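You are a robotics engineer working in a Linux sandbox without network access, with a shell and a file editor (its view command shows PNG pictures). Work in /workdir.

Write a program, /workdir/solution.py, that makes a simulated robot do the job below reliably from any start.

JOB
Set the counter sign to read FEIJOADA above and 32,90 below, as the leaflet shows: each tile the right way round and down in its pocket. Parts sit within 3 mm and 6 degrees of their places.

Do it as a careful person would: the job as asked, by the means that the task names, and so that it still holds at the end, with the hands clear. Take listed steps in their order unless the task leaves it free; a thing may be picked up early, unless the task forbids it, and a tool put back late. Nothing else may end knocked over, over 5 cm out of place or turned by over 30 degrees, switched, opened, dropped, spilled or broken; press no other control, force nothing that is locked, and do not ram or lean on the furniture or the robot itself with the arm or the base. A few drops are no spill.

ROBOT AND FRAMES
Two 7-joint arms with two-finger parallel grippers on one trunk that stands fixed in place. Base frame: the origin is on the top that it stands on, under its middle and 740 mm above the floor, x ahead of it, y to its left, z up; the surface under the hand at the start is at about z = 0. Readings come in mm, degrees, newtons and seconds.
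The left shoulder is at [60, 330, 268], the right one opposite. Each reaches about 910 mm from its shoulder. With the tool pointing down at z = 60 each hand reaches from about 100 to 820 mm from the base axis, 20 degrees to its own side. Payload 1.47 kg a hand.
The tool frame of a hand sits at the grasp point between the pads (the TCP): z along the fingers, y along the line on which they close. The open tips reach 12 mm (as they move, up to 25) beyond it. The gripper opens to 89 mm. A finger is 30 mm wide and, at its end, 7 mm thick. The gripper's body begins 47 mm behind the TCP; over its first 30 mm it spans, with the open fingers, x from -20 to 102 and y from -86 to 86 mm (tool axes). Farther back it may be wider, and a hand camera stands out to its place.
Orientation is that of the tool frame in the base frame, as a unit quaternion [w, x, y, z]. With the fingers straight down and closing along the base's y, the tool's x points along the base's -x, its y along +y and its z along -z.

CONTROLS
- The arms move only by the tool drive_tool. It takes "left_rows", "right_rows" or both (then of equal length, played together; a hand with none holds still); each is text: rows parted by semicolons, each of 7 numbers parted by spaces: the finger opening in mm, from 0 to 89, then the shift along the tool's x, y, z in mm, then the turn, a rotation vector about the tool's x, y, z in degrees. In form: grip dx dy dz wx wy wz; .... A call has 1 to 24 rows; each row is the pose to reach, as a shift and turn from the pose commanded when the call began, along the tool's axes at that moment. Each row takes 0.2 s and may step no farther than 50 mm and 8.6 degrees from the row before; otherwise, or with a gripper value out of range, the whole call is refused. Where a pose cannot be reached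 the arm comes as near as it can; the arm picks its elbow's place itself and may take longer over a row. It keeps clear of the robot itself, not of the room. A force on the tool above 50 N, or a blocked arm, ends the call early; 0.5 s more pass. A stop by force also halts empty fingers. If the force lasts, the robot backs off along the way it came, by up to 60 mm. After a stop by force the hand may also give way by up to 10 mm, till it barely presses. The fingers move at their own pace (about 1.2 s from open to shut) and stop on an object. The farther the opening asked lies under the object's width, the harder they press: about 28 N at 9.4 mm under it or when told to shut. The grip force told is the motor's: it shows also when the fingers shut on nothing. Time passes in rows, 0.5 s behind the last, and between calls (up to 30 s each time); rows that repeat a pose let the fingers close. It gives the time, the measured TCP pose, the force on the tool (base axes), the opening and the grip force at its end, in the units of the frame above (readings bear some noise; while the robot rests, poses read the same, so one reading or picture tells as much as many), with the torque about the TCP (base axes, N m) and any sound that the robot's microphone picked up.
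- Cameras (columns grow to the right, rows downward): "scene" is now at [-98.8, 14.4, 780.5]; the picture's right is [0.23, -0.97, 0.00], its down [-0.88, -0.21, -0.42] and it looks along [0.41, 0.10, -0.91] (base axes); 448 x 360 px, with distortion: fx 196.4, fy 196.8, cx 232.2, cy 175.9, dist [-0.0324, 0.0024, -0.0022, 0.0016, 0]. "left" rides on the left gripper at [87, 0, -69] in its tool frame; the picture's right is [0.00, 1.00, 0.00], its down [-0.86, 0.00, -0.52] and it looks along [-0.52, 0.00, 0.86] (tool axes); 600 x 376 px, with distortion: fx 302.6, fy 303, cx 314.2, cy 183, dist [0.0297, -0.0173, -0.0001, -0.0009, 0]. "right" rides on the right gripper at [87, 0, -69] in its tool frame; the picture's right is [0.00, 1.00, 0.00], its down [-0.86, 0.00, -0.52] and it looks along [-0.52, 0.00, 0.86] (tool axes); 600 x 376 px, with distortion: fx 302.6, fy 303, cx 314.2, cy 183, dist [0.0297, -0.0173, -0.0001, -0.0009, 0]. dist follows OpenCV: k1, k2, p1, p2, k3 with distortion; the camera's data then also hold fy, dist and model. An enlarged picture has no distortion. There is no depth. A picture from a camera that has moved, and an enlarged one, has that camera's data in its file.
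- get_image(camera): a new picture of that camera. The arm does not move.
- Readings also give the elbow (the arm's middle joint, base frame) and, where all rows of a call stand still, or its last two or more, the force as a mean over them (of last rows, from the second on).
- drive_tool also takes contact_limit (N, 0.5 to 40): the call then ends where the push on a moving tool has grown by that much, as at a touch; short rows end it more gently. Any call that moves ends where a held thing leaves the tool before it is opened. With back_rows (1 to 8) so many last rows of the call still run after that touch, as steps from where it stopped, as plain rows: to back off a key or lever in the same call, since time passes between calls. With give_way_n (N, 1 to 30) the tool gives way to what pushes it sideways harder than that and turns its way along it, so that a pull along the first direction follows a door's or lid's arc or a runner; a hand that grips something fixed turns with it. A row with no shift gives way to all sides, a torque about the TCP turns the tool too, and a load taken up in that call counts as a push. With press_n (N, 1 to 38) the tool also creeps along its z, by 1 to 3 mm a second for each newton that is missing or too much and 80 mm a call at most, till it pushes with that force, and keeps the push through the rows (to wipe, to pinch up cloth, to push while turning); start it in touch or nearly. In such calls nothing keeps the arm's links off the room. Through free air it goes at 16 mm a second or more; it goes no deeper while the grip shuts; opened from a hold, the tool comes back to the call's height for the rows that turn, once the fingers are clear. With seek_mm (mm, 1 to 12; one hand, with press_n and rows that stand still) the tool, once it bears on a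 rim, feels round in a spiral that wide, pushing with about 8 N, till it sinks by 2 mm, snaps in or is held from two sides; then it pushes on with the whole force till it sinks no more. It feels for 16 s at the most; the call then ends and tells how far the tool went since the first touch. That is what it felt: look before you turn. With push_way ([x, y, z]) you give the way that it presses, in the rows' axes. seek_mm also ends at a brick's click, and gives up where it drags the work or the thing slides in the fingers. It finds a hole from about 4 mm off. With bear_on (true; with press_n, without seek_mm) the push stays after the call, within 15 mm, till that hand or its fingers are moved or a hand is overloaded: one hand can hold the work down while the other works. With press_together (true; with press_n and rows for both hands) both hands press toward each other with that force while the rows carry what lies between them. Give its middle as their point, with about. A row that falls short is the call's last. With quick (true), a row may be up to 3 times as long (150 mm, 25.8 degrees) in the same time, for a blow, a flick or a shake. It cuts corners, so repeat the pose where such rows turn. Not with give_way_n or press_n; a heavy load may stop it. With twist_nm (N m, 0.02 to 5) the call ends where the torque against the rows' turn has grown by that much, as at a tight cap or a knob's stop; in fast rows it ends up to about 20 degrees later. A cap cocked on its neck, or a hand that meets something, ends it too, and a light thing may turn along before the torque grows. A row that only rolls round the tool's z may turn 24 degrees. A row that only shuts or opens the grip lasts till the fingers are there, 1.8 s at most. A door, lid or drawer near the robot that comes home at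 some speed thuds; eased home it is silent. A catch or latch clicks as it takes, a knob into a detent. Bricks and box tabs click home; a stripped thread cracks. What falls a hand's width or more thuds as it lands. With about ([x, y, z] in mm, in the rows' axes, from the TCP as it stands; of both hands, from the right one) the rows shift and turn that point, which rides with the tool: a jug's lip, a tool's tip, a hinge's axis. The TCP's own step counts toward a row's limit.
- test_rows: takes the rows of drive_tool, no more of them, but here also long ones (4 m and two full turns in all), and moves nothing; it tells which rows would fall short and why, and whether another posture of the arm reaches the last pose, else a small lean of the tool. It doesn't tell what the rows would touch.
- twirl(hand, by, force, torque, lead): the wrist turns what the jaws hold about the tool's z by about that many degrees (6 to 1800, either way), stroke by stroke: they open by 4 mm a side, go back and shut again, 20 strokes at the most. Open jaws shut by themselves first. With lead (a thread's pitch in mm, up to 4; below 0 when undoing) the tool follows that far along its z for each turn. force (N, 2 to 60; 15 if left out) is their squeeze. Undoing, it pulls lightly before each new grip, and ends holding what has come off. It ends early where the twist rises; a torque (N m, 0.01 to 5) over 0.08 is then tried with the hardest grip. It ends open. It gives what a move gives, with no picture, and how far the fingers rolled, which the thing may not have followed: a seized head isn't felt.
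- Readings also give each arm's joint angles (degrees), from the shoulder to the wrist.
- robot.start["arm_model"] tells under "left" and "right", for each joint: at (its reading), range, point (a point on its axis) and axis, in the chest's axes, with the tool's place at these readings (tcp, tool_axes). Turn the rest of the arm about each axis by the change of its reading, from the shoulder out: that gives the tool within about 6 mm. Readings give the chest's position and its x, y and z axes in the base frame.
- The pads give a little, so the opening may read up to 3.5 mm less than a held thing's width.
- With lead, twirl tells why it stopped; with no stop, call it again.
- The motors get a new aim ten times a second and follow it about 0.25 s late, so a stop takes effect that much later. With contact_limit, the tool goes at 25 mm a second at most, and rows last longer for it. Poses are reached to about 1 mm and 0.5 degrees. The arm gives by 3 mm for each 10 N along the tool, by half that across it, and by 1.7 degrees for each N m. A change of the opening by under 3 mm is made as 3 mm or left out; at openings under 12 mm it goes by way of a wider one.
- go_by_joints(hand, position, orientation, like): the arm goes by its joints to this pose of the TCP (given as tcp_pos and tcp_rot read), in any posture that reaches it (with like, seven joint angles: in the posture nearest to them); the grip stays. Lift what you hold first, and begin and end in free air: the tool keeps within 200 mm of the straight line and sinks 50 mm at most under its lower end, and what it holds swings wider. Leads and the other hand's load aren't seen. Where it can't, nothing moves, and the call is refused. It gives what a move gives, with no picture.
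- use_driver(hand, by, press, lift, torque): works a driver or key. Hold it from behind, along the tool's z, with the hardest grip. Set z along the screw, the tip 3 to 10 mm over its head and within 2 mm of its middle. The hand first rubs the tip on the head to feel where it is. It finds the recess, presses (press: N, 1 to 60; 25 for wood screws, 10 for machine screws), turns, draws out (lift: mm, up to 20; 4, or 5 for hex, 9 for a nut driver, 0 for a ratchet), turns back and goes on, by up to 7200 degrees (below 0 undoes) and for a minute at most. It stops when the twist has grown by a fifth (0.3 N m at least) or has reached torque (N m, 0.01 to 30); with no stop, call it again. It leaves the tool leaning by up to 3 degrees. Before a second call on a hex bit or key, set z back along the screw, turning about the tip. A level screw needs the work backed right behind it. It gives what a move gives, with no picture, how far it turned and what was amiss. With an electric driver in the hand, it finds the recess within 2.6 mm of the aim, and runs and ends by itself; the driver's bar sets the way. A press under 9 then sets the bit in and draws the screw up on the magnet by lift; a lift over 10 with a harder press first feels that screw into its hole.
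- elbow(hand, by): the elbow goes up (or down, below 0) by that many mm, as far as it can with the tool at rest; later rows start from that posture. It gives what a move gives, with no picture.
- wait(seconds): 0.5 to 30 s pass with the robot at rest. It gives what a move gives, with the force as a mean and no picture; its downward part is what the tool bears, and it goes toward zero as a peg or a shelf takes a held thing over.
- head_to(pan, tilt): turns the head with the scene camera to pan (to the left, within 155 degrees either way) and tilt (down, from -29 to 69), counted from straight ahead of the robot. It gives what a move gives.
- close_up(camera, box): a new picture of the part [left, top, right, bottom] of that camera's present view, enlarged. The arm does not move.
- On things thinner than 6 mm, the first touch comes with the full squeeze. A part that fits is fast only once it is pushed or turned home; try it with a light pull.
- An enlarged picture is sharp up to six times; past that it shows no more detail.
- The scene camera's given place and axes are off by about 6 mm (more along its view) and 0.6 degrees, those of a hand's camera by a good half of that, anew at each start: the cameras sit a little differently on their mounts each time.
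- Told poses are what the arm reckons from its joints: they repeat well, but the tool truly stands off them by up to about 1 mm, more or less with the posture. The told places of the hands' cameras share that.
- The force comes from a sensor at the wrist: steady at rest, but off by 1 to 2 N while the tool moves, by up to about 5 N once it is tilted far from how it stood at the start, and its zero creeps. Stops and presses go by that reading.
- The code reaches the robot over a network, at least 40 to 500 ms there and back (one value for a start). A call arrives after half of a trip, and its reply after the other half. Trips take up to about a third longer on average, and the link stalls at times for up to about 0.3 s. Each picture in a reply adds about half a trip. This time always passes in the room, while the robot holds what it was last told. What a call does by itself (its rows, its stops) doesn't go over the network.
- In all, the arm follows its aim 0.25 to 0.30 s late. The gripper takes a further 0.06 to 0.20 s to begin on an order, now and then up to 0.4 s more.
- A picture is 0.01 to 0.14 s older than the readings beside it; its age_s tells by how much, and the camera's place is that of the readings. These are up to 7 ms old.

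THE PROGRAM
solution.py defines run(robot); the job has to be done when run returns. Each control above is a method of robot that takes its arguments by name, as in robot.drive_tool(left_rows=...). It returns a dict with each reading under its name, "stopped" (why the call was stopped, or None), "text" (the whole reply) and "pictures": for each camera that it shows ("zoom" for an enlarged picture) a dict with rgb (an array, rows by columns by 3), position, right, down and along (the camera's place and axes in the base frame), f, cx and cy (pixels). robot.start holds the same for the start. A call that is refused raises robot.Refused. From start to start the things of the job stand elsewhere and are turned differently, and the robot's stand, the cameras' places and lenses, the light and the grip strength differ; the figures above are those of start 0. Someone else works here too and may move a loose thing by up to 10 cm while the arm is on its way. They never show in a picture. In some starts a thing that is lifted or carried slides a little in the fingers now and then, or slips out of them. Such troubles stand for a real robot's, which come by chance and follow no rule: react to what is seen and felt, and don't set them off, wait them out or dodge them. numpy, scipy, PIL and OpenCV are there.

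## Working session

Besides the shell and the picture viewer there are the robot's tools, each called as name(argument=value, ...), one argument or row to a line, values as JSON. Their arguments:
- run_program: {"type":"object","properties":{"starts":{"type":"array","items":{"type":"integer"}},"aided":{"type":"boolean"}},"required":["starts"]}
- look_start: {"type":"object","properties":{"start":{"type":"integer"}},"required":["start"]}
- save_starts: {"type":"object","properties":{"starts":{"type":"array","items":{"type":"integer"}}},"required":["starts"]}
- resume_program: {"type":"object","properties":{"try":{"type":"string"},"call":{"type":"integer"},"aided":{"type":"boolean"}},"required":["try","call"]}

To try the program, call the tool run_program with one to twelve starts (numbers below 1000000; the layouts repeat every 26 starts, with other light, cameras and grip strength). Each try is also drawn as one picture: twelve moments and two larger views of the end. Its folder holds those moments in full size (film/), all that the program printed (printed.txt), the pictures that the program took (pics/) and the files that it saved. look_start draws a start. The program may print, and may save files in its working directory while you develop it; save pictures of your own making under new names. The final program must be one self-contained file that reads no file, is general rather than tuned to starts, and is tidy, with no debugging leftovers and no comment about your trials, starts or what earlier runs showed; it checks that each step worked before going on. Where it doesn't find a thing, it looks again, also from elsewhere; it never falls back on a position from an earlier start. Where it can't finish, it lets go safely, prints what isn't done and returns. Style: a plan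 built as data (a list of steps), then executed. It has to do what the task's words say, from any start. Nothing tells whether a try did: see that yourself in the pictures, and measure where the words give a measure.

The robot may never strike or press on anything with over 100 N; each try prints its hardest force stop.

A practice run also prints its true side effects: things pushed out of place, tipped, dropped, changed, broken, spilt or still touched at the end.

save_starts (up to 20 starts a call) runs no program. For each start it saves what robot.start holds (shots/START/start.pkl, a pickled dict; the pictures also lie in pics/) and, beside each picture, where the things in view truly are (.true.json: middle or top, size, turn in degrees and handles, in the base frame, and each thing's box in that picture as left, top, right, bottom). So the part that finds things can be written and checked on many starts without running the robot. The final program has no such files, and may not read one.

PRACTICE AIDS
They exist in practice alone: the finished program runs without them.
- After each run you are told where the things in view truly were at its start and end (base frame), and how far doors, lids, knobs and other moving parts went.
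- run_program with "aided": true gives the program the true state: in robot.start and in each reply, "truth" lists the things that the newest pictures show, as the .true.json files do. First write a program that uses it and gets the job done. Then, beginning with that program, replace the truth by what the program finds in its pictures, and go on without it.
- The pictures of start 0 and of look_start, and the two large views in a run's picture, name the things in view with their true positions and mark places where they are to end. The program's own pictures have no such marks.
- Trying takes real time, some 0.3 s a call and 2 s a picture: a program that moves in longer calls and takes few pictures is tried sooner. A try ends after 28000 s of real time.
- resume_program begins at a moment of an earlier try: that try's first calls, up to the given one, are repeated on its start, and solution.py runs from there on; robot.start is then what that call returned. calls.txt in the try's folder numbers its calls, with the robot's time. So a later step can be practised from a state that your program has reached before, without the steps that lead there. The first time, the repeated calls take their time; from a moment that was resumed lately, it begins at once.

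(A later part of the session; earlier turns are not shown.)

```bash
cd /workdir; cat src/p3_body.py src/p4_plan.py
```

```text
# ------------------------------------------------------------------------------ the robot's shape

SIDES = {"left": 1, "right": -1}
CAMERA = nudge([87.0, 0, -69.0, 0, 0, 0]) @ turn(Y, -31.2) @ turn(Z, 90)


def tip_reach(opening):
    """How far the finger tips stand beyond the tool's origin."""
    return np.sqrt(55.0 ** 2 - (opening / 2 - 8.9) ** 2) - 29.7


def tile_balls(pose):
    return np.c_[apply(pose, grid([-8, 8], [-13, 13], [-9])), np.full(4, 11.0)]


def hand_balls(opening, load=None):
    """Balls (x, y, z, radius) that fill the hand and the tile that it holds at the pose `load`."""
    tip, pad = tip_reach(opening), opening / 2
    finger = [(x, pad + 3.5, tip - back, 3.5) for x in (-13, -6, 0, 6, 13) for back in (3, 10)]
    finger += [(x, pad + 7, tip - back, 7) for x in (-9, 0, 9) for back in (19, 30, 41)]
    finger += [(0, pad + 20, tip - 58, 14), (0, pad + 35, tip - 80, 16),
               (0, 34, -68, 24), (0, 18, -100, 40), (0, 18, -135, 40)]
    balls = np.vstack([finger, np.array(finger) * [1, -1, 1, 1],
                       [(0, 0, -68, 24), (93, 0, -86, 30), (62, 0, -108, 20), (-44, 0, -105, 24),
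                        (0, 0, -175, 42), (0, 0, -215, 42), (0, 0, -255, 44)]])
    return balls if load is None else np.vstack([balls, tile_balls(load)])


def carried(poses, balls):
    """Balls moved by each of a stack of poses."""
    return np.dstack([apply(poses, balls[:, :3]), np.tile(balls[:, 3], (len(poses), 1))])


def line_of_balls(first, last, radius, count):
    return np.c_[np.linspace(first, last, count), np.zeros(count) + radius]


def trunk_balls():
    """The parts of the robot that never move: the head's post and the feet of the arms."""
    parts = [line_of_balls((0, 0, 10), (0, 0, 85), 36, 4),
             line_of_balls((0, 0, 100), (58, 0, 100), 20, 4),
             line_of_balls((0, 0, 100), (-100, 0, 780), 32, 22)]
    for y in (330, -330):
        parts += [line_of_balls((60, y, 105), (60, y, 270), np.linspace(57, 48, 8), 8)]
        parts += [line_of_balls((x, y, 10), (x, y, 82), 57, 4) for x in (30, 53, 76)]
    return np.vstack(parts)


TRUNK = trunk_balls()


def shaded(eye, points, balls):
    """Whether any of the balls lies on or near the line of sight to each point."""
    rays, middles = points - eye, balls[:, :3] - eye
    parts = np.clip(middles @ rays.T / (rays * rays).sum(1), 0, 1)
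    gaps = norm(parts[..., None] * rays - middles[:, None], axis=2) - balls[:, 3:]
    return (gaps < 20 * parts).any(0)


def room_between(balls, others):
    """The least room between each set of balls and another set."""
    a, b = balls[..., :3], others[..., :3]
    squares = ((a * a).sum(-1)[..., None] + (b * b).sum(-1)[..., None, :]
               - 2 * a @ np.swapaxes(b, -1, -2))
    return (np.sqrt(np.abs(squares)) - balls[..., 3:] - others[..., None, :, 3]).min((-1, -2))


class Arm:
    """The joints and links of one arm. A posture is a row of seven angles."""

    def __init__(self, start, hand):
        model, chest = start["arm_model"][hand], np.eye(4)
        chest[:3, :3], chest[:3, 3] = np.array(start["chest axes"]).T, start["chest position"]
        self.side, self.at = SIDES[hand], np.array(model["at"])
        ends = np.array(model["range"]).T
        self.low = np.maximum(ends[0] + 2, [-155, -100, -70, 10, -105, -10, -167])
        self.high = np.minimum(ends[1] - 2, [155, 100, 70, 179, 105, 160, 167])
        self.points = apply(chest, np.array(model["point"]))
        self.axes = np.array(model["axis"]) @ chest[:3, :3].T
        self.axes /= norm(self.axes, axis=1, keepdims=True)
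        self.rest = np.eye(4)
        self.rest[:3, :3] = Rotation.from_matrix(np.array(model["tool_axes"]).T).as_matrix()
        self.rest[:3, 3] = model["tcp"]
        self.rest = chest @ self.rest
        _, shoulder, upper, elbow, wrist, _, _ = self.points
        inward, up = -self.side * self.axes[1], (upper - shoulder) / norm(upper - shoulder)
        forearm = wrist + 190 * self.axes[4] * np.sign(self.axes[4] @ (elbow - wrist))
        self.upper_arm = np.vstack([
            line_of_balls(shoulder + 65 * inward, shoulder + 55 * inward + 100 * up, 54, 3),
            line_of_balls(shoulder + 30 * inward + 140 * up, upper, 48, 5)])
        self.forearm = np.vstack([
            line_of_balls(elbow - 28 * self.axes[3], elbow + 28 * self.axes[3], 58, 2),
            line_of_balls((elbow + forearm) / 2, forearm, 52, 3),
            line_of_balls(forearm, wrist, 46, 5)[1:],
            line_of_balls(wrist - 30 * self.axes[5], wrist + 30 * self.axes[5], 46, 2)])

    def links(self, postures):
        """How each link has moved from the model's posture: seven stacks of poses."""
        turns = self.axes[:, None] * np.radians(postures - self.at).T[..., None]
        links = np.tile(np.eye(4), turns.shape[:2] + (1, 1))
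        links[..., :3, :3] = Rotation.from_rotvec(turns.reshape(-1, 3)).as_matrix().reshape(
            7, -1, 3, 3)
        links[..., :3, 3] = self.points[:, None] - np.einsum(
            "jnab,jb->jna", links[..., :3, :3], self.points)
        for joint in range(1, 7):
            links[joint] = links[joint - 1] @ links[joint]
        return links

    def tool(self, posture):
        return self.links(posture[None])[6, 0] @ self.rest

    def balls(self, postures, hand):
        """The balls of the upper arm, the forearm and the hand in each posture."""
        links = self.links(postures)
        return (carried(links[1], self.upper_arm), carried(links[3], self.forearm),
                carried(links[6] @ self.rest, hand))

    def seeds(self, pose):
        """Postures to start from, with the elbow up and leaning to either side."""
        x, y, _ = apply(pose, np.array([0, 0, -247.0])) - self.points[0]
        bearing = -self.side * np.degrees(np.arctan2(y, x))
        roll = bearing + self.side * np.degrees(np.arctan2(pose[1, 0], pose[0, 0]))
        return np.array([[bearing + swing, pitch, -swing, 130, 0, 60, roll] for swing, pitch in (
            (0, 0), (25, -30), (-25, -30), (55, -30), (-55, -30), (45, 30), (-45, 30))])

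    def solve(self, pose, seeds):
        """The postures near the seeds that put the tool at a pose, and which of them do."""
        postures = np.array(seeds, float)
        for _ in range(30):
            links = self.links(postures)
            tools = links[6] @ self.rest
            twist = Rotation.from_matrix(pose[:3, :3] @ tools[:, :3, :3].swapaxes(1, 2))
            errors = np.c_[pose[:3, 3] - tools[:, :3, 3], 200 * twist.as_rotvec()]
            if abs(errors).max() < 0.3:
                break
            axes = np.einsum("jnab,jb->nja", links[..., :3, :3], self.axes)
            points = (np.einsum("jnab,jb->nja", links[..., :3, :3], self.points)
                      + links[..., :3, 3].swapaxes(0, 1))
            rates = np.dstack([np.cross(axes, tools[:, None, :3, 3] - points), 200 * axes])
            steps = np.degrees(rates @ np.linalg.solve(
                rates.swapaxes(1, 2) @ rates + 100 * np.eye(6), errors[..., None]))[..., 0]
            postures += steps * 25 / np.maximum(abs(steps).max(1, keepdims=True), 25)
            postures[:, :6] = np.clip(postures[:, :6], self.low[:6], self.high[:6])
        postures[:, 6] = (postures[:, 6] + 180) % 360 - 180
        return postures, (abs(errors).max(1) < 1) & (abs(postures[:, 6]) < self.high[6])

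    def strain(self, postures):
        """Grows as the arm twists, and as its joints near their ends."""
        slack = np.minimum(postures - self.low, self.high - postures)
        return (abs(postures[:, 2]) + 0.5 * abs(postures[:, 4])
                + 3 * np.maximum(12 - slack, 0).sum(1))


# ------------------------------------------------------------------------------ what is in the way


@dataclass
class Block:
    """A box, perhaps cut by a sloping face, with a margin to keep from it."""
    pose: np.ndarray
    half: tuple
    margin: float
    face: np.ndarray = None

    def distance(self, points):
        beyond = abs(apply(inv(self.pose), points)) - self.half
        distance = norm(np.maximum(beyond, 0), axis=-1) + np.minimum(beyond.max(-1), 0)
        if self.face is not None:
            distance = np.maximum(distance, (points - self.face[:3, 3]) @ self.face[:3, 2])
        return distance - self.margin


class Scene:
    """What is known of the things on the table."""

    def __init__(self):
        self.face = None            # the pose of the sign's face
        self.leaflet = None         # the pose of the leaflet's foot
        self.wall = 850.0           # how far ahead the wall begins
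        self.tiles = []             # the loose tiles
        self.seated = set()         # the pockets that are filled
        self.unseen = None          # points of the table that no picture has shown well

    @property
    def sign(self):
        """The sign's place on the table: x, y and heading."""
        return place_of(self.face @ inv(FACE))

    def tiles_with(self, glyph):
        return [tile for tile in self.tiles if tile.glyph == glyph]

    def reaches_to(self, point):
        """Whether the table reaches to a point."""
        return -90 < point[0] < self.wall and abs(point[1] - self.face[1, 3]) < 720

    def fixtures(self):
        if self.face is None:
            return [Block(shift(600, 0, 140), (250, 900, 140), 0)]
        sign = self.face @ inv(FACE)
        return [Block(sign @ shift(z=36), (SIGN_HALF[0] + 4, SIGN_HALF[1] + 4, 38), 0, self.face),
                Block(self.leaflet @ shift(z=132), (SHEET_WIDTH / 2, LEAFLET_DEPTH / 2, 134), 12,
                      self.leaflet @ SHEET)]

    def blocks(self, but=None):
        """All that a hand must keep clear of, but for one tile."""
        middle = shift(z=-TILE[2] / 2)
        return ([Block(shift(z=-100), (2000, 2000, 100), 0),
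                 Block(shift(self.wall + 100), (100, 2000, 2000), 35)] + self.fixtures()
                + [Block(tile.pose @ middle, TILE / 2, 1.5) for tile in self.tiles
                   if tile is not but]
                + [Block(self.face @ seat(k) @ middle, TILE / 2, 0.5) for k in self.seated])

    def clearance(self, balls, but=None):
        """The least room that each set of balls has."""
        return np.min([(block.distance(balls[..., :3]) - balls[..., 3]).min(-1)
                       for block in self.blocks(but)], 0)

    def hides(self, eye, points):
        """Whether the sign or the leaflet stands between a camera and each point."""
        rays = np.linspace(points, eye, 40)
        return np.any([(block.distance(rays) + block.margin).min(0) < -3
                       for block in self.fixtures()], 0)

    def forget_view(self):
        """Count the whole table as unseen."""
        points = grid(np.arange(-60, self.wall - 20, 30), self.face[1, 3] + span(660, 30), [TILE[2]])
        sign, leaflet = (block.distance(points) + block.margin for block in self.fixtures())
        points[sign < 0, 2] = 80
        self.unseen = points[(leaflet > 10) & (room_between(np.c_[points, 0 * sign][:, None],
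                                                            TRUNK) > 10)]


# ------------------------------------------------------------------------------ planning

PARKED = np.array([-125.0, -10, 0, 105, 0, 85, 0])
LEAST_ROOM, GOOD_ROOM = 7.0, 19.0       # between the parts of the robot itself
AWKWARD = 330.0                         # the cost beyond which a tile is better drawn out first


@dataclass(eq=False)
class Grasp:
    """A way to hold a tile: the tool's pose in the tile's axes."""
    pose: np.ndarray
    width: float
    opening: float
    cost: float = 0.0
    seats: bool = True      # it is fit for setting the tile into a pocket

    @property
    def load(self):
        return inv(self.pose)


def leaning(heading, lean, corner, width):
    """The tool's pose that puts the lower corners of its finger tips over a point of a tile."""
    return (turn(Z, heading) @ shift(*corner) @ turn(X, 180) @ turn(Y, lean)
            @ shift(16 if lean >= 0 else -16, 0, -tip_reach(width)))


def list_grasps():
    """All grasps, best first: upright, in the middle, and with the fingers well apart.
    Each leaves the tile's lower part free for the pocket."""
    grasps = []
    for side, lean, back, gap, depth in itertools.product(
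            range(4), (0, 15, -15, 30, -28, 45, 60), (0, 7, 13), (14, 8), (10.2, 7)):
        width, way = TILE[1 - side % 2], 1 if lean >= 0 else -1
        pose = leaning(90 * side, lean, (lean / 3 - way * (16 + back), 0, -depth), width)
        cost = (abs(lean) * (2 - way) + lean ** 2 / 60 + 4 * back + 5 * (14 - gap)
                + 150 * (depth < 8) + 30 * (side % 2))
        grasps.append(Grasp(pose, width, width + gap, cost))
    return sorted(grasps, key=lambda grasp: grasp.cost)


TOUCHES = [Grasp(leaning(heading, lean, (0, 0, 0), 0), 0, 0)
           for lean in (20, 40, 58) for heading in range(0, 360, 30)]


def approach(tool, up):
    """The tool's poses on its way in: hovering, close above and at the work."""
    close = shift(*(30 * up)) @ tool
    return [close @ shift(z=-45), close, tool]


def legs(postures):
    """The moves from each posture to the next, with the long ones cut into pieces."""
    cuts = [np.linspace(a, b, int(abs(b - a).max() / 150) + 2)
            for a, b in zip(postures, postures[1:])]
    return [cut[k:k + 2] for cut in cuts for k in range(len(cut) - 1)]


@dataclass
class Reach:
    """A hand's way in to a tile's pose, and the posture that it starts from."""
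    hand: str
    grasp: Grasp
    target: np.ndarray
    posture: np.ndarray
    strain: float

    @property
    def poses(self):
        return approach(self.target @ self.grasp.pose, self.target[:3, 2])


class Planner:
    """Finds grasps, postures and ways that keep clear of everything."""

    def __init__(self, arms, scene):
        self.arms, self.scene, self.grasps = arms, scene, list_grasps()
        self.barred = []            # hands and tool poses that turned out not to work

    def other_parts(self, hand, posture=PARKED):
        """The balls of the trunk, and of the other arm in a posture."""
        other = next(arm for name, arm in self.arms.items() if name != hand)
        return np.vstack([TRUNK] + [part[0] for part in other.balls(posture[None], hand_balls(89))])

    def clearance(self, hand, postures, balls, others, but=None):
        """For each posture, the least room to the things and to the robot itself."""
        upper, fore, held = self.arms[hand].balls(postures, balls)
        things = self.scene.clearance(np.hstack([fore, held]), but)
        far = others[norm(others[:, :2] - self.arms[hand].points[0, :2], axis=1) > 120]
        held[:, balls[:, 0] > 80, 3] -= 10      # the camera may come nearer than the rest
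        links = np.min([room_between(held, upper), room_between(fore, others),
                        room_between(upper, far), room_between(fore[:, 5:], upper[:, :4])], 0)
        return things, np.minimum(room_between(held, others), links - 6)

    def posture_for(self, hand, poses, balls, but=None, room=1.0):
        """The best posture at the first pose from which the hand can go on through the rest,
        and its strain; or None."""
        arm, others, held = self.arms[hand], self.other_parts(hand), carried(np.array(poses), balls)
        if self.scene.clearance(held, but).min() < room or room_between(held, others).min() < 0:
            return None
        postures, costs, tight = arm.seeds(poses[-1]), 0, 0
        for number, pose in enumerate(poses[::-1]):
            solved, good = arm.solve(pose, postures)
            if number:
                good &= abs(solved - postures).max(1) < 45
            things, own = self.clearance(hand, solved, balls, others, but)
            good &= (things > room) & (own > LEAST_ROOM)
            if not good.any():
                return None
            postures, costs = solved[good], (costs + arm.strain(solved) / len(poses))[good]
            tight = np.maximum(tight, GOOD_ROOM - own)[good]
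        costs += 50 * tight
        return postures[costs.argmin()], costs.min()

    def bar(self, reach):
        self.barred.append((reach.hand, reach.poses[-1]))

    def allows(self, hand, tool):
        return not any(hand == name and np.less(apart(tool, pose), (15, 12)).all()
                       for name, pose in self.barred)

    def reach(self, hand, grasp, target, opening, but=None):
        """The way in to take or leave a tile at a target pose, or None."""
        poses = approach(target @ grasp.pose, target[:3, 2])
        load = carried(np.array(poses[:2]), tile_balls(grasp.load))
        if self.scene.clearance(load, but).min() < 0 or not self.allows(hand, poses[-1]):
            return None
        balls = np.vstack([hand_balls(opening), hand_balls(grasp.width)])
        found = self.posture_for(hand, poses, balls, but)
        return found and Reach(hand, grasp, target, *found)

    def to_pocket(self, hand, grasp, pocket, but=None):
        """The way in to a pocket for a tile held with this grasp, or None."""
        angles = (0, 180) if TEXT[pocket] in EITHER_WAY_UP else (0,)
        reaches = (self.reach(hand, grasp, self.scene.face @ seat(pocket) @ turn(Z, angle),
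                              grasp.width + 8, but) for angle in angles if grasp.seats)
        return min(filter(None, reaches), key=lambda reach: reach.strain, default=None)

    @staticmethod
    def spares_sign(grasp):
        """Whether the fingers stay above the sign when the tile goes down into a pocket."""
        tips = apply(grasp.pose, grid([-15, 15], [0], [tip_reach(grasp.width)]))
        return tips[:, 2].min() > POCKET[2] - TILE[2] - 0.5

    def shows(self, reach):
        """Whether the hand's camera has a free view of a tile from where a reach begins."""
        eye = (reach.poses[0] @ CAMERA)[:3, 3]
        corners = apply(reach.target, grid([-13, 13], [-17, 17], [0]))
        return not (self.scene.hides(eye, corners) | shaded(eye, corners, TRUNK)).any()

    def to_tile(self, tile, pocket, busy, limit=np.inf):
        """The cheapest way in to take a tile: for its pocket, or for a stop on the table."""
        best = None
        for stop, grasp, hand in itertools.product((False, True), self.grasps, SIDES):
            cost = grasp.cost + 10 * (hand != busy) + 200 * stop
            take = cost < limit and self.reach(hand, grasp, tile.pose, grasp.opening, tile)
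            if take and cost + 0.3 * take.strain < limit and self.shows(take):
                leave = (self.to_stop(hand, grasp, tile.place, pocket, tile) if stop
                         else self.to_pocket(hand, grasp, pocket, tile))
                if leave and cost + 0.3 * (take.strain + leave.strain) < limit:
                    best, limit = take, cost + 0.3 * (take.strain + leave.strain)
        return best

    def to_drag(self, tile):
        """The way in to press the shut fingers on a tile that lies on the table, and the shift
        that draws it into the open; or None."""
        steps = np.array([apply(turn(Z, angle), length * X)
                          for angle in range(0, 360, 20) for length in (60, 110)])
        costs = self.crowding(tile.place + steps, tile) / 2
        best, limit = None, np.inf if tile.place[2] < TILE[2] + 3 else 0
        for cost, step in sorted(zip(costs, steps), key=lambda pair: pair[0])[:12]:
            rooms = self.room_at(np.linspace(tile.place, tile.place + step, 12), tile)
            if cost + 60 >= limit or rooms.min() < min(rooms[0] - 1, 26):
                continue
            spot = shift(*(tile.place + 8 * step / norm(step)))
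            for touch, hand in itertools.product(TOUCHES, SIDES):
                tool = spot @ touch.pose
                poses = approach(tool, Z) + approach(shift(*step) @ tool, Z)[::-1]
                found = self.posture_for(hand, poses, hand_balls(0), tile)
                if found and cost + found[1] < limit and self.allows(hand, tool):
                    best, limit = (Reach(hand, touch, spot, *found), step), cost + found[1]
        return best

    def room_at(self, places, but=None):
        """How far each place on the table is from the things and from the robot."""
        return np.min([block.distance(places) for block in self.scene.blocks(but)[1:]]
                      + [room_between(np.c_[places, 0 * places[:, 0]][:, None], TRUNK)], 0)

    def crowding(self, places, but=None):
        """How ill each place suits a tile: best is one seen to be free, and away from the arms."""
        room = self.room_at(places, but)
        unseen = norm(places[:, None] - self.scene.unseen, axis=2).min(1, initial=np.inf)
        feet = np.min([norm(places - arm.points[0] * [1, 1, 0], axis=1)
                       for arm in self.arms.values()], 0)
        costs = (8 * np.maximum(90 - room, 0) + 4 * np.maximum(300 - feet, 0)
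                 + 500 * (unseen < 45))
        return np.where((room > 45) & (places[:, 0] > 20), costs, np.inf)

    def free_places(self, near, but=None):
        """Places on the table to lay a tile, best first."""
        sign = self.scene.face[:3, 3]
        places = grid(np.arange(130, 541, 40), sign[1] + span(480, 40), [TILE[2]])
        costs = (self.crowding(places, but) + norm(places - near, axis=1)
                 + norm(places - sign, axis=1))
        return places[[k for k in np.argsort(costs) if costs[k] < np.inf]]

    def to_stop(self, hand, grasp, near, pocket=None, but=None):
        """The way to lay a held tile on the table where it can be taken again for its pocket."""
        takers = [] if pocket is None else list(itertools.islice(
            ((name, other) for other, name in itertools.product(self.grasps, SIDES)
             if self.to_pocket(name, other, pocket, but)), 6))
        for place, angle in itertools.product(self.free_places(near, but)[:24], range(0, 360, 45)):
            target = shift(*place) @ turn(Z, angle)
            reach = self.reach(hand, grasp, target, grasp.opening, but)
            if reach and (pocket is None or any(
                    self.reach(name, next_grasp, target, next_grasp.opening + 10, but)
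                    for name, next_grasp in takers)):
                return reach
        return None

    def view(self, hand, point, heading, distances):
        """A posture in which a hand's camera looks down on a point, or None."""
        arm, others = self.arms[hand], self.other_parts(hand)
        if heading is None:
            x, y, _ = arm.points[0] - point
            heading = np.degrees(np.arctan2(y, x))
        options = grid(span(150, 30), (-10, 10, -30, 30), distances)
        costs = abs(options[:, 0]) + 1.5 * abs(options[:, 1] + 5) + 0.3 * options[:, 2]
        for swing, tilt, distance in options[np.argsort(costs)]:
            eye = (shift(*point) @ turn(Z, heading + swing) @ turn(X, 180) @ turn(Y, tilt)
                   @ turn(Z, 90) @ shift(z=-distance))
            if not (self.scene.hides(eye[:3, 3], point[None])
                    | shaded(eye[:3, 3], point[None], others)):
                found = self.posture_for(hand, [eye @ inv(CAMERA)], hand_balls(89), room=25)
                if found and found[1] < 80:
                    return found[0]
        return None

    def stations(self, hand, ends):
        """Postures to pass through: near both ends, and all round the shoulder."""
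        arm, stations = self.arms[hand], []
        for end, (x, y, up, back) in itertools.product(ends, (
                (0, 0, 60, 0), (0, 0, 140, 0), (0, 0, 260, 0), (0, 0, 30, 60), (0, 0, 90, 130),
                (110, 0, 70, 0), (-110, 0, 70, 0), (0, 110, 70, 0), (0, -110, 70, 0))):
            solved, good = arm.solve(shift(x, y, up) @ arm.tool(end) @ shift(z=-back), [end])
            stations += list(solved[good])
        for bearing, (pitch, bend), end in itertools.product(
                (-125, -70, -20, 30, 65), ((-10, 105), (-35, 135)), ends):
            stations.append([bearing, pitch, 0, bend, 0, 180 - bend - pitch, end[6]])
        return stations

    def way(self, hand, first, last, balls, other, refused=()):
        """Clear, straight moves of the joints that lead from the first posture to the last."""
        arm, others = self.arms[hand], self.other_parts(hand, other)
        stations = np.array([first, last] + self.stations(hand, [first, last]))
        things, own = self.clearance(hand, stations[:2], balls, others)

        def clear(a, b):
            if any(abs(leg - move).max() < 12 for leg in legs(stations[[a, b]]) for move in refused):
                return False
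            count = int(abs(stations[a] - stations[b]).max() / 2) + 3
            postures = np.linspace(stations[a], stations[b], count)
            path = (arm.links(postures)[6] @ arm.rest)[:, :3, 3]
            if (norm(path - np.linspace(path[0], path[-1], count), axis=1).max() > 170
                    or path[:, 2].min() < min(path[0, 2], path[-1, 2]) - 25):
                return False
            ends = [k for k in (a, b) if k < 2]
            rooms = self.clearance(hand, postures, balls, others)
            return (rooms[0].min() > min([25, *(things[ends] - 2)])
                    and rooms[1].min() > min([GOOD_ROOM + 8, *(own[ends] - 3)]))

        queue, done = [(0.0, 0.0, [0])], set()
        while queue:
            _, cost, path = heapq.heappop(queue)
            here = path[-1]
            if here in done or (here and not clear(*path[-2:])):
                continue
            if here == 1:
                return legs(stations[path])
            done.add(here)
            weights = [1, 1, 0.7, 0.7, 0.4, 0.4, 0.3]
            steps = norm((stations - stations[here]) * weights, axis=1) + 25
            rests = norm((stations - last) * weights, axis=1)
            for k in set(range(len(stations))) - done:
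                heapq.heappush(queue, (cost + steps[k] + rests[k], cost + steps[k], path + [k]))
        return None
```

```bash
cd /workdir; cat src/p5_hands.py
```

```text
# ------------------------------------------------------------------------------ moving


class Setback(Exception):
    """A step did not go as planned."""


class Impasse(Exception):
    """A step can't be done as things stand."""


class Body:
    """The robot's controls and its latest readings."""

    def __init__(self, robot):
        self.robot, self.reading = robot, dict(robot.start)
        self.orders = {hand: 89.0 for hand in SIDES}        # the openings last asked for
        self.aims = {hand: self.pose(hand) for hand in SIDES}       # the poses last asked for
        self.lenses = {hand: apply(inv(self.pose(hand)),
                                   np.array(robot.start["pictures"][hand]["position"]))
                       for hand in SIDES}
        self.mounts = {camera: np.zeros(6) for camera in (*SIDES, "scene")}

    def call(self, control, **arguments):
        try:
            reply = getattr(self.robot, control)(**arguments)
        except self.robot.Refused as why:
            raise Setback(f"{control} was refused: {why}") from why
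        self.reading.update(reply)
        return reply

    def pose(self, hand):
        pose = shift(*self.reading[f"{hand}_tcp_pos"])
        pose[:3, :3] = Rotation.from_quat(np.roll(self.reading[f"{hand}_tcp_rot"], -1)).as_matrix()
        return pose

    def posture(self, hand):
        return np.array(self.reading[f"{hand}_joint angles"])

    def gap(self, hand):
        return self.reading[f"{hand}_finger_gap"]

    def picture(self, camera):
        """A picture taken at rest; a hand's camera is placed by that hand's reading."""
        self.call("wait", seconds=0.5)
        data = dict(self.call("get_image", camera=camera)["pictures"][camera])
        if camera in SIDES:
            data["position"] = apply(self.pose(camera), self.lenses[camera])
        return Picture(data, camera, self.mounts[camera])

    def rows(self, hand, sixes):
        return {f"{hand}_rows": "; ".join(
            " ".join(f"{value:.2f}" for value in (self.orders[hand], *six)) for six in sixes)}

    def rows_through(self, hand, poses, stride):
        sixes = [np.zeros(6)]
        for pose in poses:
            six = as_six(inv(self.aims[hand]) @ pose)
            step = six - sixes[-1]
            count = int(max(norm(step[:3]) / stride, norm(step[3:]) / 6)) + 1
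            sixes += list(np.linspace(sixes[-1], six, count + 1)[1:])
        return self.rows(hand, sixes[1:])

    def can_drive(self, hand, poses):
        reply = self.call("test_rows", **self.rows_through(hand, poses, 20))
        return "short by" not in reply["text"]

    def moved(self, hand, aim, reply):
        """Note where a hand was sent; tells why its move was stopped, or None."""
        arrived = not reply["stopped"] and np.less(apart(aim, self.pose(hand)), (2, 1.5)).all()
        self.aims[hand] = aim if arrived else self.pose(hand)
        return reply["stopped"]

    def drive(self, hand, poses, stride=20, **options):
        """Go straight through the poses."""
        rows = self.rows_through(hand, poses, stride)
        return self.moved(hand, poses[-1], self.call("drive_tool", **rows, **options))

    def swing(self, hand, posture, pose):
        """Go by the joints to a posture."""
        turned = np.roll(Rotation.from_matrix(pose[:3, :3]).as_quat(), 1)
        return self.moved(hand, pose, self.call(
            "go_by_joints", hand=hand, position=pose[:3, 3].tolist(), orientation=turned.tolist(),
            like=posture.tolist()))

    def grip(self, hand, opening):
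        if opening != self.orders[hand]:
            self.orders[hand] = opening
            self.call("drive_tool", **self.rows(hand, np.zeros((1, 6))))
```

```bash
cd /workdir; cat src/p6_job.py
```

```text
# ------------------------------------------------------------------------------ the job


def note(*words):
    print(*words)


class Job:
    """The steps of the job. Each one tells whether its aim was seen to be reached."""

    def __init__(self, robot):
        self.body, self.scene, self.reader = Body(robot), Scene(), Reader()
        self.arms = {hand: Arm(robot.start, hand) for hand in SIDES}
        self.planner = Planner(self.arms, self.scene)
        self.busy = "left"          # the hand in use; the other one is parked
        self.held = None            # the tile in that hand, and its grasp
        self.hint = None            # where a tile was last lost
        self.cramped = set()        # the pockets whose tiles had no easy grasp
        self.inspected = set()      # the pockets seen to be right since a tile was last touched

    # Getting about.

    def balls(self, hand):
        load = self.held[1].load if self.held and hand == self.busy else None
        return hand_balls(self.body.gap(hand), load)

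    def check_hold(self):
        if self.held and self.body.gap(self.busy) < self.held[1].width - 4:
            glyph, self.held = self.held[0].glyph, None
            self.lose(self.body.pose(self.busy)[:3, 3])
            note("   SLIP", self.body.pose(self.busy)[:3].round(2).tolist(), self.body.reading["clock"])
            raise Setback(f"the {glyph} slipped out of the fingers")

    def lose(self, place):
        self.hint = place
        self.scene.forget_view()

    def move(self, hand, goal):
        """Take an arm to a posture by a clear way."""
        body, arm, refused = self.body, self.arms[hand], []
        other = body.posture(next(name for name in SIDES if name != hand))
        while len(refused) < 4:
            if abs(body.posture(hand) - goal).max() < 1.5:
                return
            way = self.planner.way(hand, body.posture(hand), goal, self.balls(hand), other, refused)
            if way is None:
                break
            for before, posture in way:
                try:
                    stopped = body.swing(hand, posture, arm.tool(posture))
                except Setback as why:
                    note("   move:", str(why)[:50], before.round(), posture.round())
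                    refused.append(np.array([before, posture]))
                    break
                self.check_hold()
                if stopped:
                    note("   STOP:", stopped, before.round(), posture.round(), body.posture(hand))
                    body.swing(hand, before, arm.tool(before))
                    raise Setback(f"the {hand} arm was stopped on its way: {stopped}")
            else:
                return
        raise Setback(f"the {hand} arm found no clear way")

    def travel(self, hand, posture):
        """Take an arm to a posture, with the other arm parked."""
        if hand != self.busy:
            self.move(self.busy, PARKED)
            self.busy = hand
        self.move(hand, posture)

    def hover(self, reach):
        """Go to where a reach begins, and make sure that the arm can follow it."""
        held = self.held
        try:
            self.travel(reach.hand, reach.posture)
            if not self.body.can_drive(reach.hand, reach.poses[1:]):
                note("   ", self.body.reading["text"][:130])
                raise Setback("the arm can't go in this way")
        except Setback:
            if self.held is held:
                self.planner.bar(reach)
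            raise

    def go_in(self, reach):
        """Go down a reach as far as it is free; tells how far the tool stays off its end."""
        _, close, end = reach.poses
        self.inspected.clear()
        if not self.body.drive(reach.hand, [close], contact_limit=8):
            self.body.drive(reach.hand, [end], contact_limit=8)
        note("   in", self.body.reading["stopped"], as_six(inv(end) @ self.body.pose(reach.hand)).round(1))
        self.check_hold()
        return apart(end, self.body.pose(reach.hand))[0]

    def back_out(self, up):
        self.body.drive(self.busy, approach(self.body.aims[self.busy], up)[1::-1])
        self.check_hold()

    # Looking.

    def take_in(self, picture):
        """Note the loose tiles that a picture shows, and which part of the table it shows."""
        scene, eye, hand = self.scene, picture.pose[:3, 3], picture.camera
        seats = np.array([(scene.face @ seat(k))[:3, 3] for k in scene.seated]).reshape(-1, 3)

        def on_the_table(spot):
            return (picture.sharpness(spot) > 0.45 and scene.reaches_to(spot)
                    and not scene.hides(eye, spot[None])[0])

        def on_the_sign(spot):
            return picture.sharpness(spot) > 0.45 and (norm(seats - spot, axis=1) > 15).all()

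        found = self.reader.tiles(picture, shift(*eye[:2], TILE[2]), (420, 420), on_the_table)
        raised = self.reader.tiles(picture, scene.face @ shift(z=15), np.add(SIGN_HALF, 20),
                                   on_the_sign, (9, 9, 4, 8, 8, 30))
        found += [tile for tile in raised if on_the_sign(tile.place)
                  and all(norm(tile.place - other.place) > 22 for other in found)
                  and (tile.glyph != "I" or self.reader.is_plain(picture, tile))]
        new = [(t.glyph, *t.place.round().tolist()) for t in found if not any(
            o.glyph == t.glyph and norm(o.place - t.place) < 5 for o in scene.tiles)]
        new and note("   saw", new)
        for tile in found:
            near = [old for old in scene.tiles if norm(old.place - tile.place) < 22]
            if all(tile.sharpness > min(0.8 * old.sharpness, 1.0) for old in near):
                scene.tiles = [old for old in scene.tiles if old not in near and (
                    old.glyph != tile.glyph or TEXT.count(tile.glyph) > 1)] + [tile]
        fingers = carried(self.body.pose(hand)[None], self.balls(hand))[0]
        shading = np.vstack([self.planner.other_parts(hand),
                             fingers[norm(fingers[:, :3] - eye, axis=1) > 70]])
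        points = scene.unseen
        scene.unseen = points[~picture.shows(points, 25) | scene.hides(eye, points)
                              | shaded(eye, points, shading)
                              | (norm(points - eye, axis=1) > min(480, 1.7 * eye[2]))]
        return found

    def look_down(self, point, heading=None, hands=None, distances=(290, 380)):
        """A picture of a point from above, by the first hand that can take one, or None."""
        hands = hands or sorted(SIDES, key=lambda name: name != self.busy)
        for hand in hands[:1] if self.held else hands:
            posture = self.planner.view(hand, point, heading, distances)
            if posture is not None:
                try:
                    self.travel(hand, posture)
                except Setback as why:
                    print(why)
                    continue
                if not self.held:
                    self.body.grip(hand, max(self.body.orders[hand], 40))
                return self.body.picture(hand)
        return None

    def find(self, glyph):
        """A loose tile with this character. Till one shows, the table is searched, and then
        once more from other sides."""
        scene = self.scene
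        for heading in (None, 150):
            while len(scene.unseen) and not scene.tiles_with(glyph):
                near = scene.face[:3, 3] if self.hint is None else self.hint
                points = scene.unseen
                weights = np.exp(-norm(points - near, axis=1) / (130 if self.hint is None else 60))
                point = points[np.argmax((norm(points[:, None] - points, axis=2) < 130) @ weights)]
                picture = self.look_down(point, heading)
                note("   search", glyph, point.round(), len(points), bool(picture))
                if picture:
                    self.take_in(picture)
                scene.unseen = scene.unseen[norm(scene.unseen - point, axis=1) > 70]
            if scene.tiles_with(glyph):
                self.hint = None
                return scene.tiles_with(glyph)[0]
            scene.forget_view()
        raise Impasse(f"no tile {glyph} is to be seen")

    def look_again(self, tile, reach):
        """The tile as the hand that hovers over it sees it, if it is still about there."""
        found = self.take_in(self.body.picture(reach.hand))
        angles = (0, 180) if tile.glyph in EITHER_WAY_UP else (0,)
        for seen, angle in itertools.product(found, angles):
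            pose = seen.pose @ turn(Z, angle)
            if seen.glyph == tile.glyph and np.less(apart(pose, tile.pose), (20, 12)).all():
                seen.pose = pose
                return seen
        if tile in self.scene.tiles:
            self.scene.tiles.remove(tile)
            self.planner.bar(reach)
            self.lose(tile.place)
        raise Setback("the tile was not where it had been seen")

    def measure_sign(self, picture):
        """The sign's face as a picture shows it, or None where it is not near its known place."""
        scene = self.scene
        if (abs(find_sign(picture, scene.sign, scene.seated)[0] - scene.sign) > (12, 12, 5)).any():
            note("   sign gone", find_sign(picture, scene.sign, scene.seated), scene.sign)
            return None
        face, marks = fit_sign(picture, scene.face, set(range(len(POCKETS))) - scene.seated,
                               (1.5, 1.5, 0.4, 0.05, 0.05, 0.4))
        note("   sign", as_six(inv(scene.face) @ face).round(2)[[0, 1, 2, 5]], len(marks))
        if len(marks) < 8:
            return None
        scene.face = on_table(place_of(face @ inv(FACE))) @ FACE
        return face

    def locate_sign(self):
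        """Look at the whole sign, in case it was moved."""
        scene = self.scene
        for heading in (180, 120, 240):
            picture = self.look_down(scene.face[:3, 3], heading)
            place, score = (find_sign(picture, scene.sign, scene.seated, wide=True) if picture
                            else (None, 0))
            note("   locate", place, scene.sign, score)
            if score > 0.6:
                if (abs(place - scene.sign) > (3, 3, 1.5)).any():
                    scene.face = on_table(place) @ FACE
                self.measure_sign(picture)
                return
        raise Setback("the sign is not to be seen")

    def measure_grasp(self, picture):
        """Find how the tile truly lies in the fingers; tells whether it shows there."""
        tile, grasp = self.held
        tool = self.body.pose(self.busy)
        pads, pose = tool @ shift(z=20), tool @ grasp.load
        slides = nudge(grid(span(12, 2), [0], span(12, 2), [0], span(36, 6), [0]))
        poses = pads @ slides @ inv(pads) @ pose
        scores = self.reader.scores(picture, tile.glyph, poses)[:, 0]
        clamped = abs(grasp.pose[:2, 1]) > 0.7
        fits = [self.reader.fit(picture, tile.glyph, guess, np.r_[
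                    np.where(clamped, 0.5, 2), 1.5, np.where(clamped, roll, 0.2), 0.2])
                for guess, roll in ((pose, 0.7), (poses[scores.argmax()], 6))]
        scores = [self.reader.score(picture, tile.glyph, fit) for fit in fits]
        fit = fits[int(scores[1] > scores[0] + 0.02)]
        note("   held", tile.glyph, as_six(inv(pose) @ fit).round(2), np.round(scores, 2),
             round(grasp.pose[0, 0], 2))
        if max(scores) > 0.75:
            self.held = tile, Grasp(inv(fit) @ tool, grasp.width, grasp.opening, seats=grasp.seats)
        return max(scores) > 0.75

    def is_seated(self, picture, pocket):
        """Whether a picture from close by shows the right tile level and down in a pocket."""
        glyph, place = TEXT[pocket], self.scene.face @ seat(pocket)
        if picture.sharpness(place[:3, 3]) < 1.2:
            return False
        poses = place @ on_table(grid(span(6, 1.5), span(6, 1.5), [0]))
        guess = poses[self.reader.scores(picture, glyph, poses).argmax()]
        pose = self.reader.fit(picture, glyph, guess, (3, 3, 2, 3, 3, 6))
        six, score = as_six(inv(place) @ pose), self.reader.score(picture, glyph, pose)
        note("   seated", glyph, six.round(1), round(score, 2))
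        return score > 0.75 and norm(six[:2]) < 7 and six[2] < 1.5 and norm(six[3:]) < 5

    # Handling a tile.

    def take(self, pocket):
        """Find the tile for a pocket and grip it; one in a tight spot is drawn out instead."""
        body, planner, tile = self.body, self.planner, self.find(TEXT[pocket])
        limit = np.inf if pocket in self.cramped else AWKWARD
        reach = planner.to_tile(tile, pocket, self.busy, limit)
        if reach is None:
            self.cramped.add(pocket)
            drag = planner.to_drag(tile)
            if drag:
                self.drag(tile, *drag)
            elif limit > AWKWARD:
                raise Impasse(f"the {tile.glyph} is out of reach")
            return
        hand, grasp = reach.hand, reach.grasp
        note("  take", tile.glyph, hand, tile.place.round(), "cost", round(grasp.cost), grasp.width,
             round(reach.strain), reach.posture.round())
        self.hover(reach)
        body.grip(hand, grasp.opening)
        tile = self.look_again(tile, reach)
        reach = planner.reach(hand, grasp, tile.pose, grasp.opening, tile)
        if reach is None:
            raise Setback("the tile needs another grasp")
        off = self.go_in(reach)
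        if off < 3:
            body.grip(hand, grasp.width - 12)
        if off < 3 and abs(body.gap(hand) - grasp.width) < 3.5:
            self.scene.tiles.remove(tile)
            self.held = tile, grasp
        else:
            body.grip(hand, grasp.opening)
        self.back_out(tile.pose[:3, 2])
        if not self.held:
            planner.bar(reach)
            raise Setback("the fingers did not get hold of the tile")

    def drag(self, tile, reach, step):
        """Press the shut fingers on a tile and draw it over the table."""
        body, hand = self.body, reach.hand
        note("  drag", tile.glyph, hand, tile.place.round(), step.round(), round(reach.strain), reach.posture.round())
        body.grip(hand, 0)
        self.hover(reach)
        self.planner.bar(reach)
        _, close, touch = reach.poses
        if self.go_in(reach) < 4:
            down = touch[:3, :3].T @ -Z
            body.drive(hand, [shift(z=-4) @ touch], stride=1, contact_limit=4)
            note("   touch", bool(body.reading["stopped"]), (body.pose(hand) - touch)[:3, 3].round(1))
            if body.reading["stopped"]:
                body.drive(hand, [shift(*step) @ body.aims[hand]], stride=7, press_n=7,
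                           push_way=down.tolist())
                note("   drawn", body.reading["stopped"], (body.pose(hand) - touch)[:3, 3].round(1))
        tile.pose = shift(*(body.pose(hand) - touch)[:2, 3]) @ tile.pose
        tile.sharpness = 0.0
        self.back_out(Z)

    def let_go(self, opening, up):
        self.held = None
        self.body.grip(self.busy, opening)
        self.back_out(up)

    def lay_down(self, pocket=None):
        """Put the held tile on a free part of the table."""
        hand, (tile, grasp) = self.busy, self.held
        near = self.body.pose(hand)[:3, 3]
        reach = (self.planner.to_stop(hand, grasp, near, pocket)
                 or self.planner.to_stop(hand, grasp, near))
        if reach is None:
            raise Impasse("there is no free place on the table")
        note("  lay", reach.target[:3, 3].round(), reach.posture.round())
        self.hover(reach)
        known = self.measure_grasp(self.body.picture(hand))
        reach.grasp = self.held[1]
        if self.go_in(reach) > (8 if known else 16):
            self.planner.bar(reach)
            self.back_out(Z)
            raise Setback("something lies where the tile was to go")
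        self.scene.tiles.append(Tile(tile.glyph, reach.target))
        self.let_go(grasp.opening, Z)

    def lower(self, tool, face):
        """Lower the held tile till the tool is at its pose; tells whether it got there. Where it
        stops on the pocket's bevelled rim, its height tells how far off it is, and it is tried
        again where the pocket most likely lies."""
        body, hand, axes = self.body, self.busy, face[:3, :3]

        def at(*offset):
            return shift(*(axes @ offset)) @ tool

        self.inspected.clear()
        if body.drive(hand, [at(0, 0, 30), at(0, 0, 11)], stride=8, contact_limit=6):
            return False
        offsets = grid(span(4, 0.2), span(4, 0.2))
        odds = 1 / (1 + (offsets ** 2).sum(1))
        for _ in range(9):
            aim = offsets[odds.argmax()]
            body.drive(hand, [at(*aim, 10)])
            body.drive(hand, [at(*aim, -0.5)], stride=2, contact_limit=5)
            self.check_hold()
            *place, height = (body.pose(hand)[:3, 3] - tool[:3, 3]) @ axes
            note("   down", aim.round(1), np.round(place, 1), round(height, 1))
            if not 1.5 < height < POCKET[2] + 2:
                return height <= 1.5
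            off = abs(offsets - place).max(1)
            odds *= np.exp(-((np.minimum(3.6 + 0.8 * off, 5.6) - height) / 0.65) ** 2) + 0.03
            odds *= np.clip(np.minimum(off, abs(offsets - aim).max(1)) / 0.8, 0.3, 1)
        return False

    def insert(self, pocket, reach):
        """Measure tile and pocket in one picture, lower the tile in, let go and look."""
        body, scene, hand = self.body, self.scene, self.busy
        note("  insert", round(reach.strain), reach.posture.round())
        self.hover(reach)
        picture, within = body.picture(hand), inv(scene.face) @ reach.target
        if not (self.measure_grasp(picture) and self.planner.spares_sign(self.held[1])):
            self.held[1].seats = False
            raise Setback("the tile does not lie well in the fingers")
        grasp, face = self.held[1], self.measure_sign(picture)
        if face is None:
            self.planner.bar(reach)
            self.locate_sign()
            raise Setback("the pocket was not where it had been seen")
        up, tool = face[:3, 2], face @ within @ grasp.pose
        if not self.lower(tool, face):
            self.back_out(up)
            raise Setback("the tile did not go down into its pocket")
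        self.let_go(grasp.width + 8, up)
        picture = body.picture(hand)
        if not self.is_seated(picture, pocket):
            self.lose(tool[:3, 3])
            self.take_in(picture)
            raise Setback("the tile does not sit in its pocket")
        scene.seated.add(pocket)

    # The steps.

    def clear_view(self):
        """Lift both hands above everything, and swing them out of the head camera's way."""
        for hand in SIDES:
            pose = self.body.pose(hand)
            x, _, z = pose[:3, 3]
            self.body.drive(hand, [shift(min(400 - x, 0), 0, max(380 - z, 0)) @ pose], stride=40)
        for hand in SIDES:
            self.move(hand, PARKED)
        return True

    def survey(self):
        """Find the sign, the leaflet and the wall with the head camera."""
        for pan in (0, 25, -25):
            self.body.call("head_to", pan=pan, tilt=65)
            picture = self.body.picture("scene")
            sign, score = find_sign(picture)
            if score > 0.6:
                leaflet, _ = find_leaflet(picture, sign)
                self.scene.face, self.scene.leaflet = on_table(sign) @ FACE, on_table(leaflet)
                self.scene.wall = find_wall(picture, leaflet)
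                self.scene.forget_view()
                return True
        return False

    def calibrate(self, hand):
        """Look at the sign from three sides to learn how a hand's camera truly sits."""
        scene, views = self.scene, []
        for heading in (90, 180, 270):
            picture = self.look_down(scene.face[:3, 3], heading, [hand])
            if picture:
                sign, _ = find_sign(picture, scene.sign, wide=True)
                _, marks = fit_sign(picture, on_table(sign) @ FACE, range(len(POCKETS)),
                                    (6, 6, 6, 1, 1, 1))
                if len(marks) > 60:
                    views.append((picture, marks))
                    found = sign
        if len(views) < 2:
            return False
        sign, mount, misfit = fit_mount(views, found)
        note("calibrated", hand, sign.round(2), mount.round(2), [len(m) for _, m in views], round(misfit, 2))
        if misfit > 1.5:
            return False
        error = np.r_[(sign - scene.sign)[:2], 0]
        if norm(error) < 25:        # the head camera was off by this much
            scene.leaflet, scene.wall = shift(*error) @ scene.leaflet, scene.wall + error[0]
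        scene.face, self.body.mounts[hand] = on_table(sign) @ FACE, mount
        for picture, _ in views:
            self.take_in(Picture(picture.data, hand, mount))
        return True

    def set_tile(self, pocket):
        """Bring the right tile one stage nearer to sitting in a pocket."""
        if pocket in self.scene.seated:
            return True
        if self.held and self.held[0].glyph != TEXT[pocket]:
            self.lay_down()
        if not self.held:
            self.take(pocket)
        if self.held:
            reach = self.planner.to_pocket(self.busy, self.held[1], pocket)
            if reach:
                self.insert(pocket, reach)
            else:
                self.lay_down(pocket)
        return pocket in self.scene.seated

    def inspect(self):
        """Look at every set tile from close by; one that is not down in its pocket counts as
        loose again."""
        scene = self.scene
        if self.held:
            self.lay_down()
        if scene.seated - self.inspected:
            self.locate_sign()
        for pocket in sorted(scene.seated, key=lambda k: abs(abs(POCKETS[k][0]) - 80)):
            place, looked = (scene.face @ seat(pocket))[:3, 3], False
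            for heading in (90, 270):
                picture = pocket not in self.inspected and self.look_down(
                    place, heading, distances=(190, 230))
                if picture:
                    note("  inspect", pocket, heading)
                    looked = True
                    self.inspected |= {k for k in scene.seated - self.inspected
                                       if self.is_seated(picture, k)}
            if looked and pocket not in self.inspected:
                scene.seated.remove(pocket)
                self.lose(place)
        return True

    def withdraw(self):
        """Put down what is still held, and take the hand away."""
        if self.held:
            self.lay_down()
        self.move(self.busy, PARKED)
        return True


@dataclass
class Step:
    name: str
    action: callable
    arguments: tuple = ()
    tries: int = 3
    needed: bool = False        # nothing more can be done without it

    def carry_out(self):
        """Try till the action tells that it has worked; tells whether it did."""
        for _ in range(self.tries):
            try:
                if self.action(*self.arguments):
                    return True
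            except Setback as why:
                print(f"{self.name}: {why}")
            except Impasse as why:
                print(f"{self.name}: {why}")
                break
        return False


def make_plan(job):
    """The steps in their order. The later rounds only mend what an inspection finds amiss."""
    looking = [Step("clear the view", job.clear_view, needed=True),
               Step("find the sign", job.survey, needed=True)]
    looking += [Step(f"calibrate the {hand} camera", job.calibrate, (hand,))
                for hand in ("right", "left")]
    setting = [Step(f"set the {glyph}", job.set_tile, (pocket,), tries=14)
               for pocket, glyph in enumerate(TEXT)]
    return looking + 3 * (setting + [Step("inspect the sign", job.inspect)])


def run(robot):
    job = Job(robot)
    try:
        for step in make_plan(job):
            if not step.carry_out() and step.needed:
                print(f"Not done: {step.name}.")
                break
    finally:
        if not Step("withdraw", job.withdraw, tries=4).carry_out():
            print("Not done: the hand could not be emptied and withdrawn.")
    missing = [glyph for pocket, glyph in enumerate(TEXT) if pocket not in job.scene.seated]
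    print(f"Not done: {', '.join(missing)} not set." if missing else "All tiles are set.")
    note("END", job.body.reading["clock"])
```

```bash
cd /workdir; cat t_sign2.py; cat t_plan.py; cat ed.py; ls runs
```

```text
from t_held import *
import re,sol,time
# every picture that shows the sign: narrow and wide search against the calibrated place
for r in sys.argv[1:]:
    t=open(f'runs/{r}/printed.txt').read(); M={h:np.array(m.split(),float) for h,m in re.findall(r'calibrated (\w+) \[[^\]]*\] \[([^\]]*)\]',t)}
    truth=np.array(re.findall(r'calibrated \w+ \[([^\]]*)\]',t)[-1].split(),float); rd=Reader(); face=on_table(truth)@FACE; filled=set(); N=[];W=[]
    for f in files(r):
        p=load(f,M); c=face[:3,3]; d=apply(inv(p.pose),c); tool=p.told@inv(CAMERA); l=apply(inv(face),tool[:3,3])
        for k in set(range(12))-filled:
            if p.shows((face@seat(k))[None,:3,3],20)[0] and rd.scores(p,TEXT[k],face@seat(k)@on_table(grid(span(4,2.),span(4,2.),[0]))).max()>.85: filled.add(k)
        if abs(d[0])<15 and abs(d[1])<15 and d[2]>250:
            q,s=find_sign(p,truth+[60,-70,20],filled,wide=True); W.append(f'{f.split("/")[-1][:-4]}{(q-truth).round(1)}{s:.2f}')
        elif (abs(l[:2])<(190,80)).all() and l[2]<110:
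            q,s=find_sign(p,truth,filled); N.append(np.r_[q-truth,s,len(filled),int(f.split("/")[-1].split('_')[0])])
    N=np.array(N); print(r,*W); print('  close',len(N),abs(N[:,:3]).max(0),N[:,3].min(),N[(abs(N[:,:3])>(6,6,2.5)).any(1)].tolist()[:6])
from sol import *
import pickle,time,sys
L=pickle.load(open('layouts.pkl','rb')); st=pickle.load(open('shots/0/start.pkl','rb'))
arms={h:Arm(st,h) for h in SIDES}
LIM=330
def scene_of(s):
    l=L[s]; sc=Scene(); sc.face=on_table(l['sign'])@FACE; sc.leaflet=on_table(l['leaflet'])
    sc.tiles=[Tile(g,shift(z=18)@on_table([x,y,w])) for g,x,y,w in l['tiles']]
    sc.unseen=np.zeros((0,3)); sc.wall=l['sign'][0]+460
    return sc
def desc(g):
    lean=np.degrees(np.arcsin(g.pose[2,0])); return f'l{lean:.0f}c{g.cost:.0f}'.replace('l-0','l0').replace('l0c0','')+('s' if g.width<40 else '')
if __name__=='__main__':
  for s in map(int,sys.argv[1:]):
    sc=scene_of(s); P=Planner(arms,sc); out=[]; busy='left'; t0=time.time(); q={h:PARKED for h in SIDES}; legs=[]
    def go(h,post,balls):
        for o in SIDES:
            if o!=h and q[o] is not PARKED:
                w=P.way(o,q[o],PARKED,hand_balls(56),q[h]); q[o]=PARKED
                if w is None: out.append('NOPARK')
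        w=P.way(h,q[h],post,balls,PARKED); q[h]=post
        if w is None: out.append('NOWAY')
        else: legs.append(len(w))
    for h in SIDES:
        for hd in (90,180,270):
            v=P.view(h,sc.face[:3,3],hd,(290,380))
            if v is None: out.append('NOVIEW')
            else: go(h,v,hand_balls(89))
    for k,g in enumerate(TEXT):
        t=[t for t in sc.tiles if t.glyph==g][0]; txt=g+':'
        for it in range(4):
            r=P.to_tile(t,k,busy,LIM)
            if not r:
                d=P.to_drag(t); r=P.to_tile(t,k,busy)
                if d:
                    txt+=f'DRAG({t.place[0]:.0f},{t.place[1]:.0f};{"none" if not r else desc(r.grasp)+"!%.0f"%r.strain}){d[0].hand[0].upper()}{desc(d[0].grasp)}!{d[0].strain:.0f}{d[1][:2].round()}'; busy=d[0].hand; go(busy,d[0].posture,hand_balls(0)); t.pose=shift(*d[1])@t.pose; continue
            if not r: txt+=f'NONE({t.place[0]:.0f},{t.place[1]:.0f})'; break
            busy=r.hand; txt+=r.hand[0].upper()+desc(r.grasp)+(f'!{r.strain:.0f}' if r.strain>120 else ''); go(busy,r.posture,hand_balls(r.grasp.opening)); sc.tiles.remove(t)
            p=P.to_pocket(busy,r.grasp,k)
            if p: txt+=(f'/!{p.strain:.0f}' if p.strain>120 else ''); go(busy,p.posture,hand_balls(r.grasp.width,r.grasp.load)); sc.seated.add(k); break
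            p=P.to_stop(busy,r.grasp,t.place,k); go(busy,p.posture,hand_balls(r.grasp.width,r.grasp.load))
            t=Tile(g,p.target); sc.tiles.append(t); txt+=f'>({t.place[0]:.0f},{t.place[1]:.0f})'
        out.append(txt)
    print(s,' '.join(out),f'{time.time()-t0:.1f}s legs {np.mean(legs):.1f} {max(legs)}',flush=True)
def sub(path, old, new):
    s=open('/workdir/src/'+path).read()
    assert s.count(old)==1,(s.count(old),old)
    open('/workdir/src/'+path,'w').write(s.replace(old,new))
002_start1
004_start0
005_start0
006_start0
007_start0
008_start1
008_start5
009_start0
009_start10
009_start11
009_start12
009_start13
009_start2
009_start3
009_start4
009_start6
009_start7
009_start8
009_start9
010_start14
010_start15
010_start16
010_start17
010_start18
010_start19
010_start20
010_start21
010_start22
010_start23
010_start24
010_start25
011_start16
013_start16
014_start16
015_start0
015_start1
015_start2
015_start5
016_start16
017_start0
017_start12
018_start16
```

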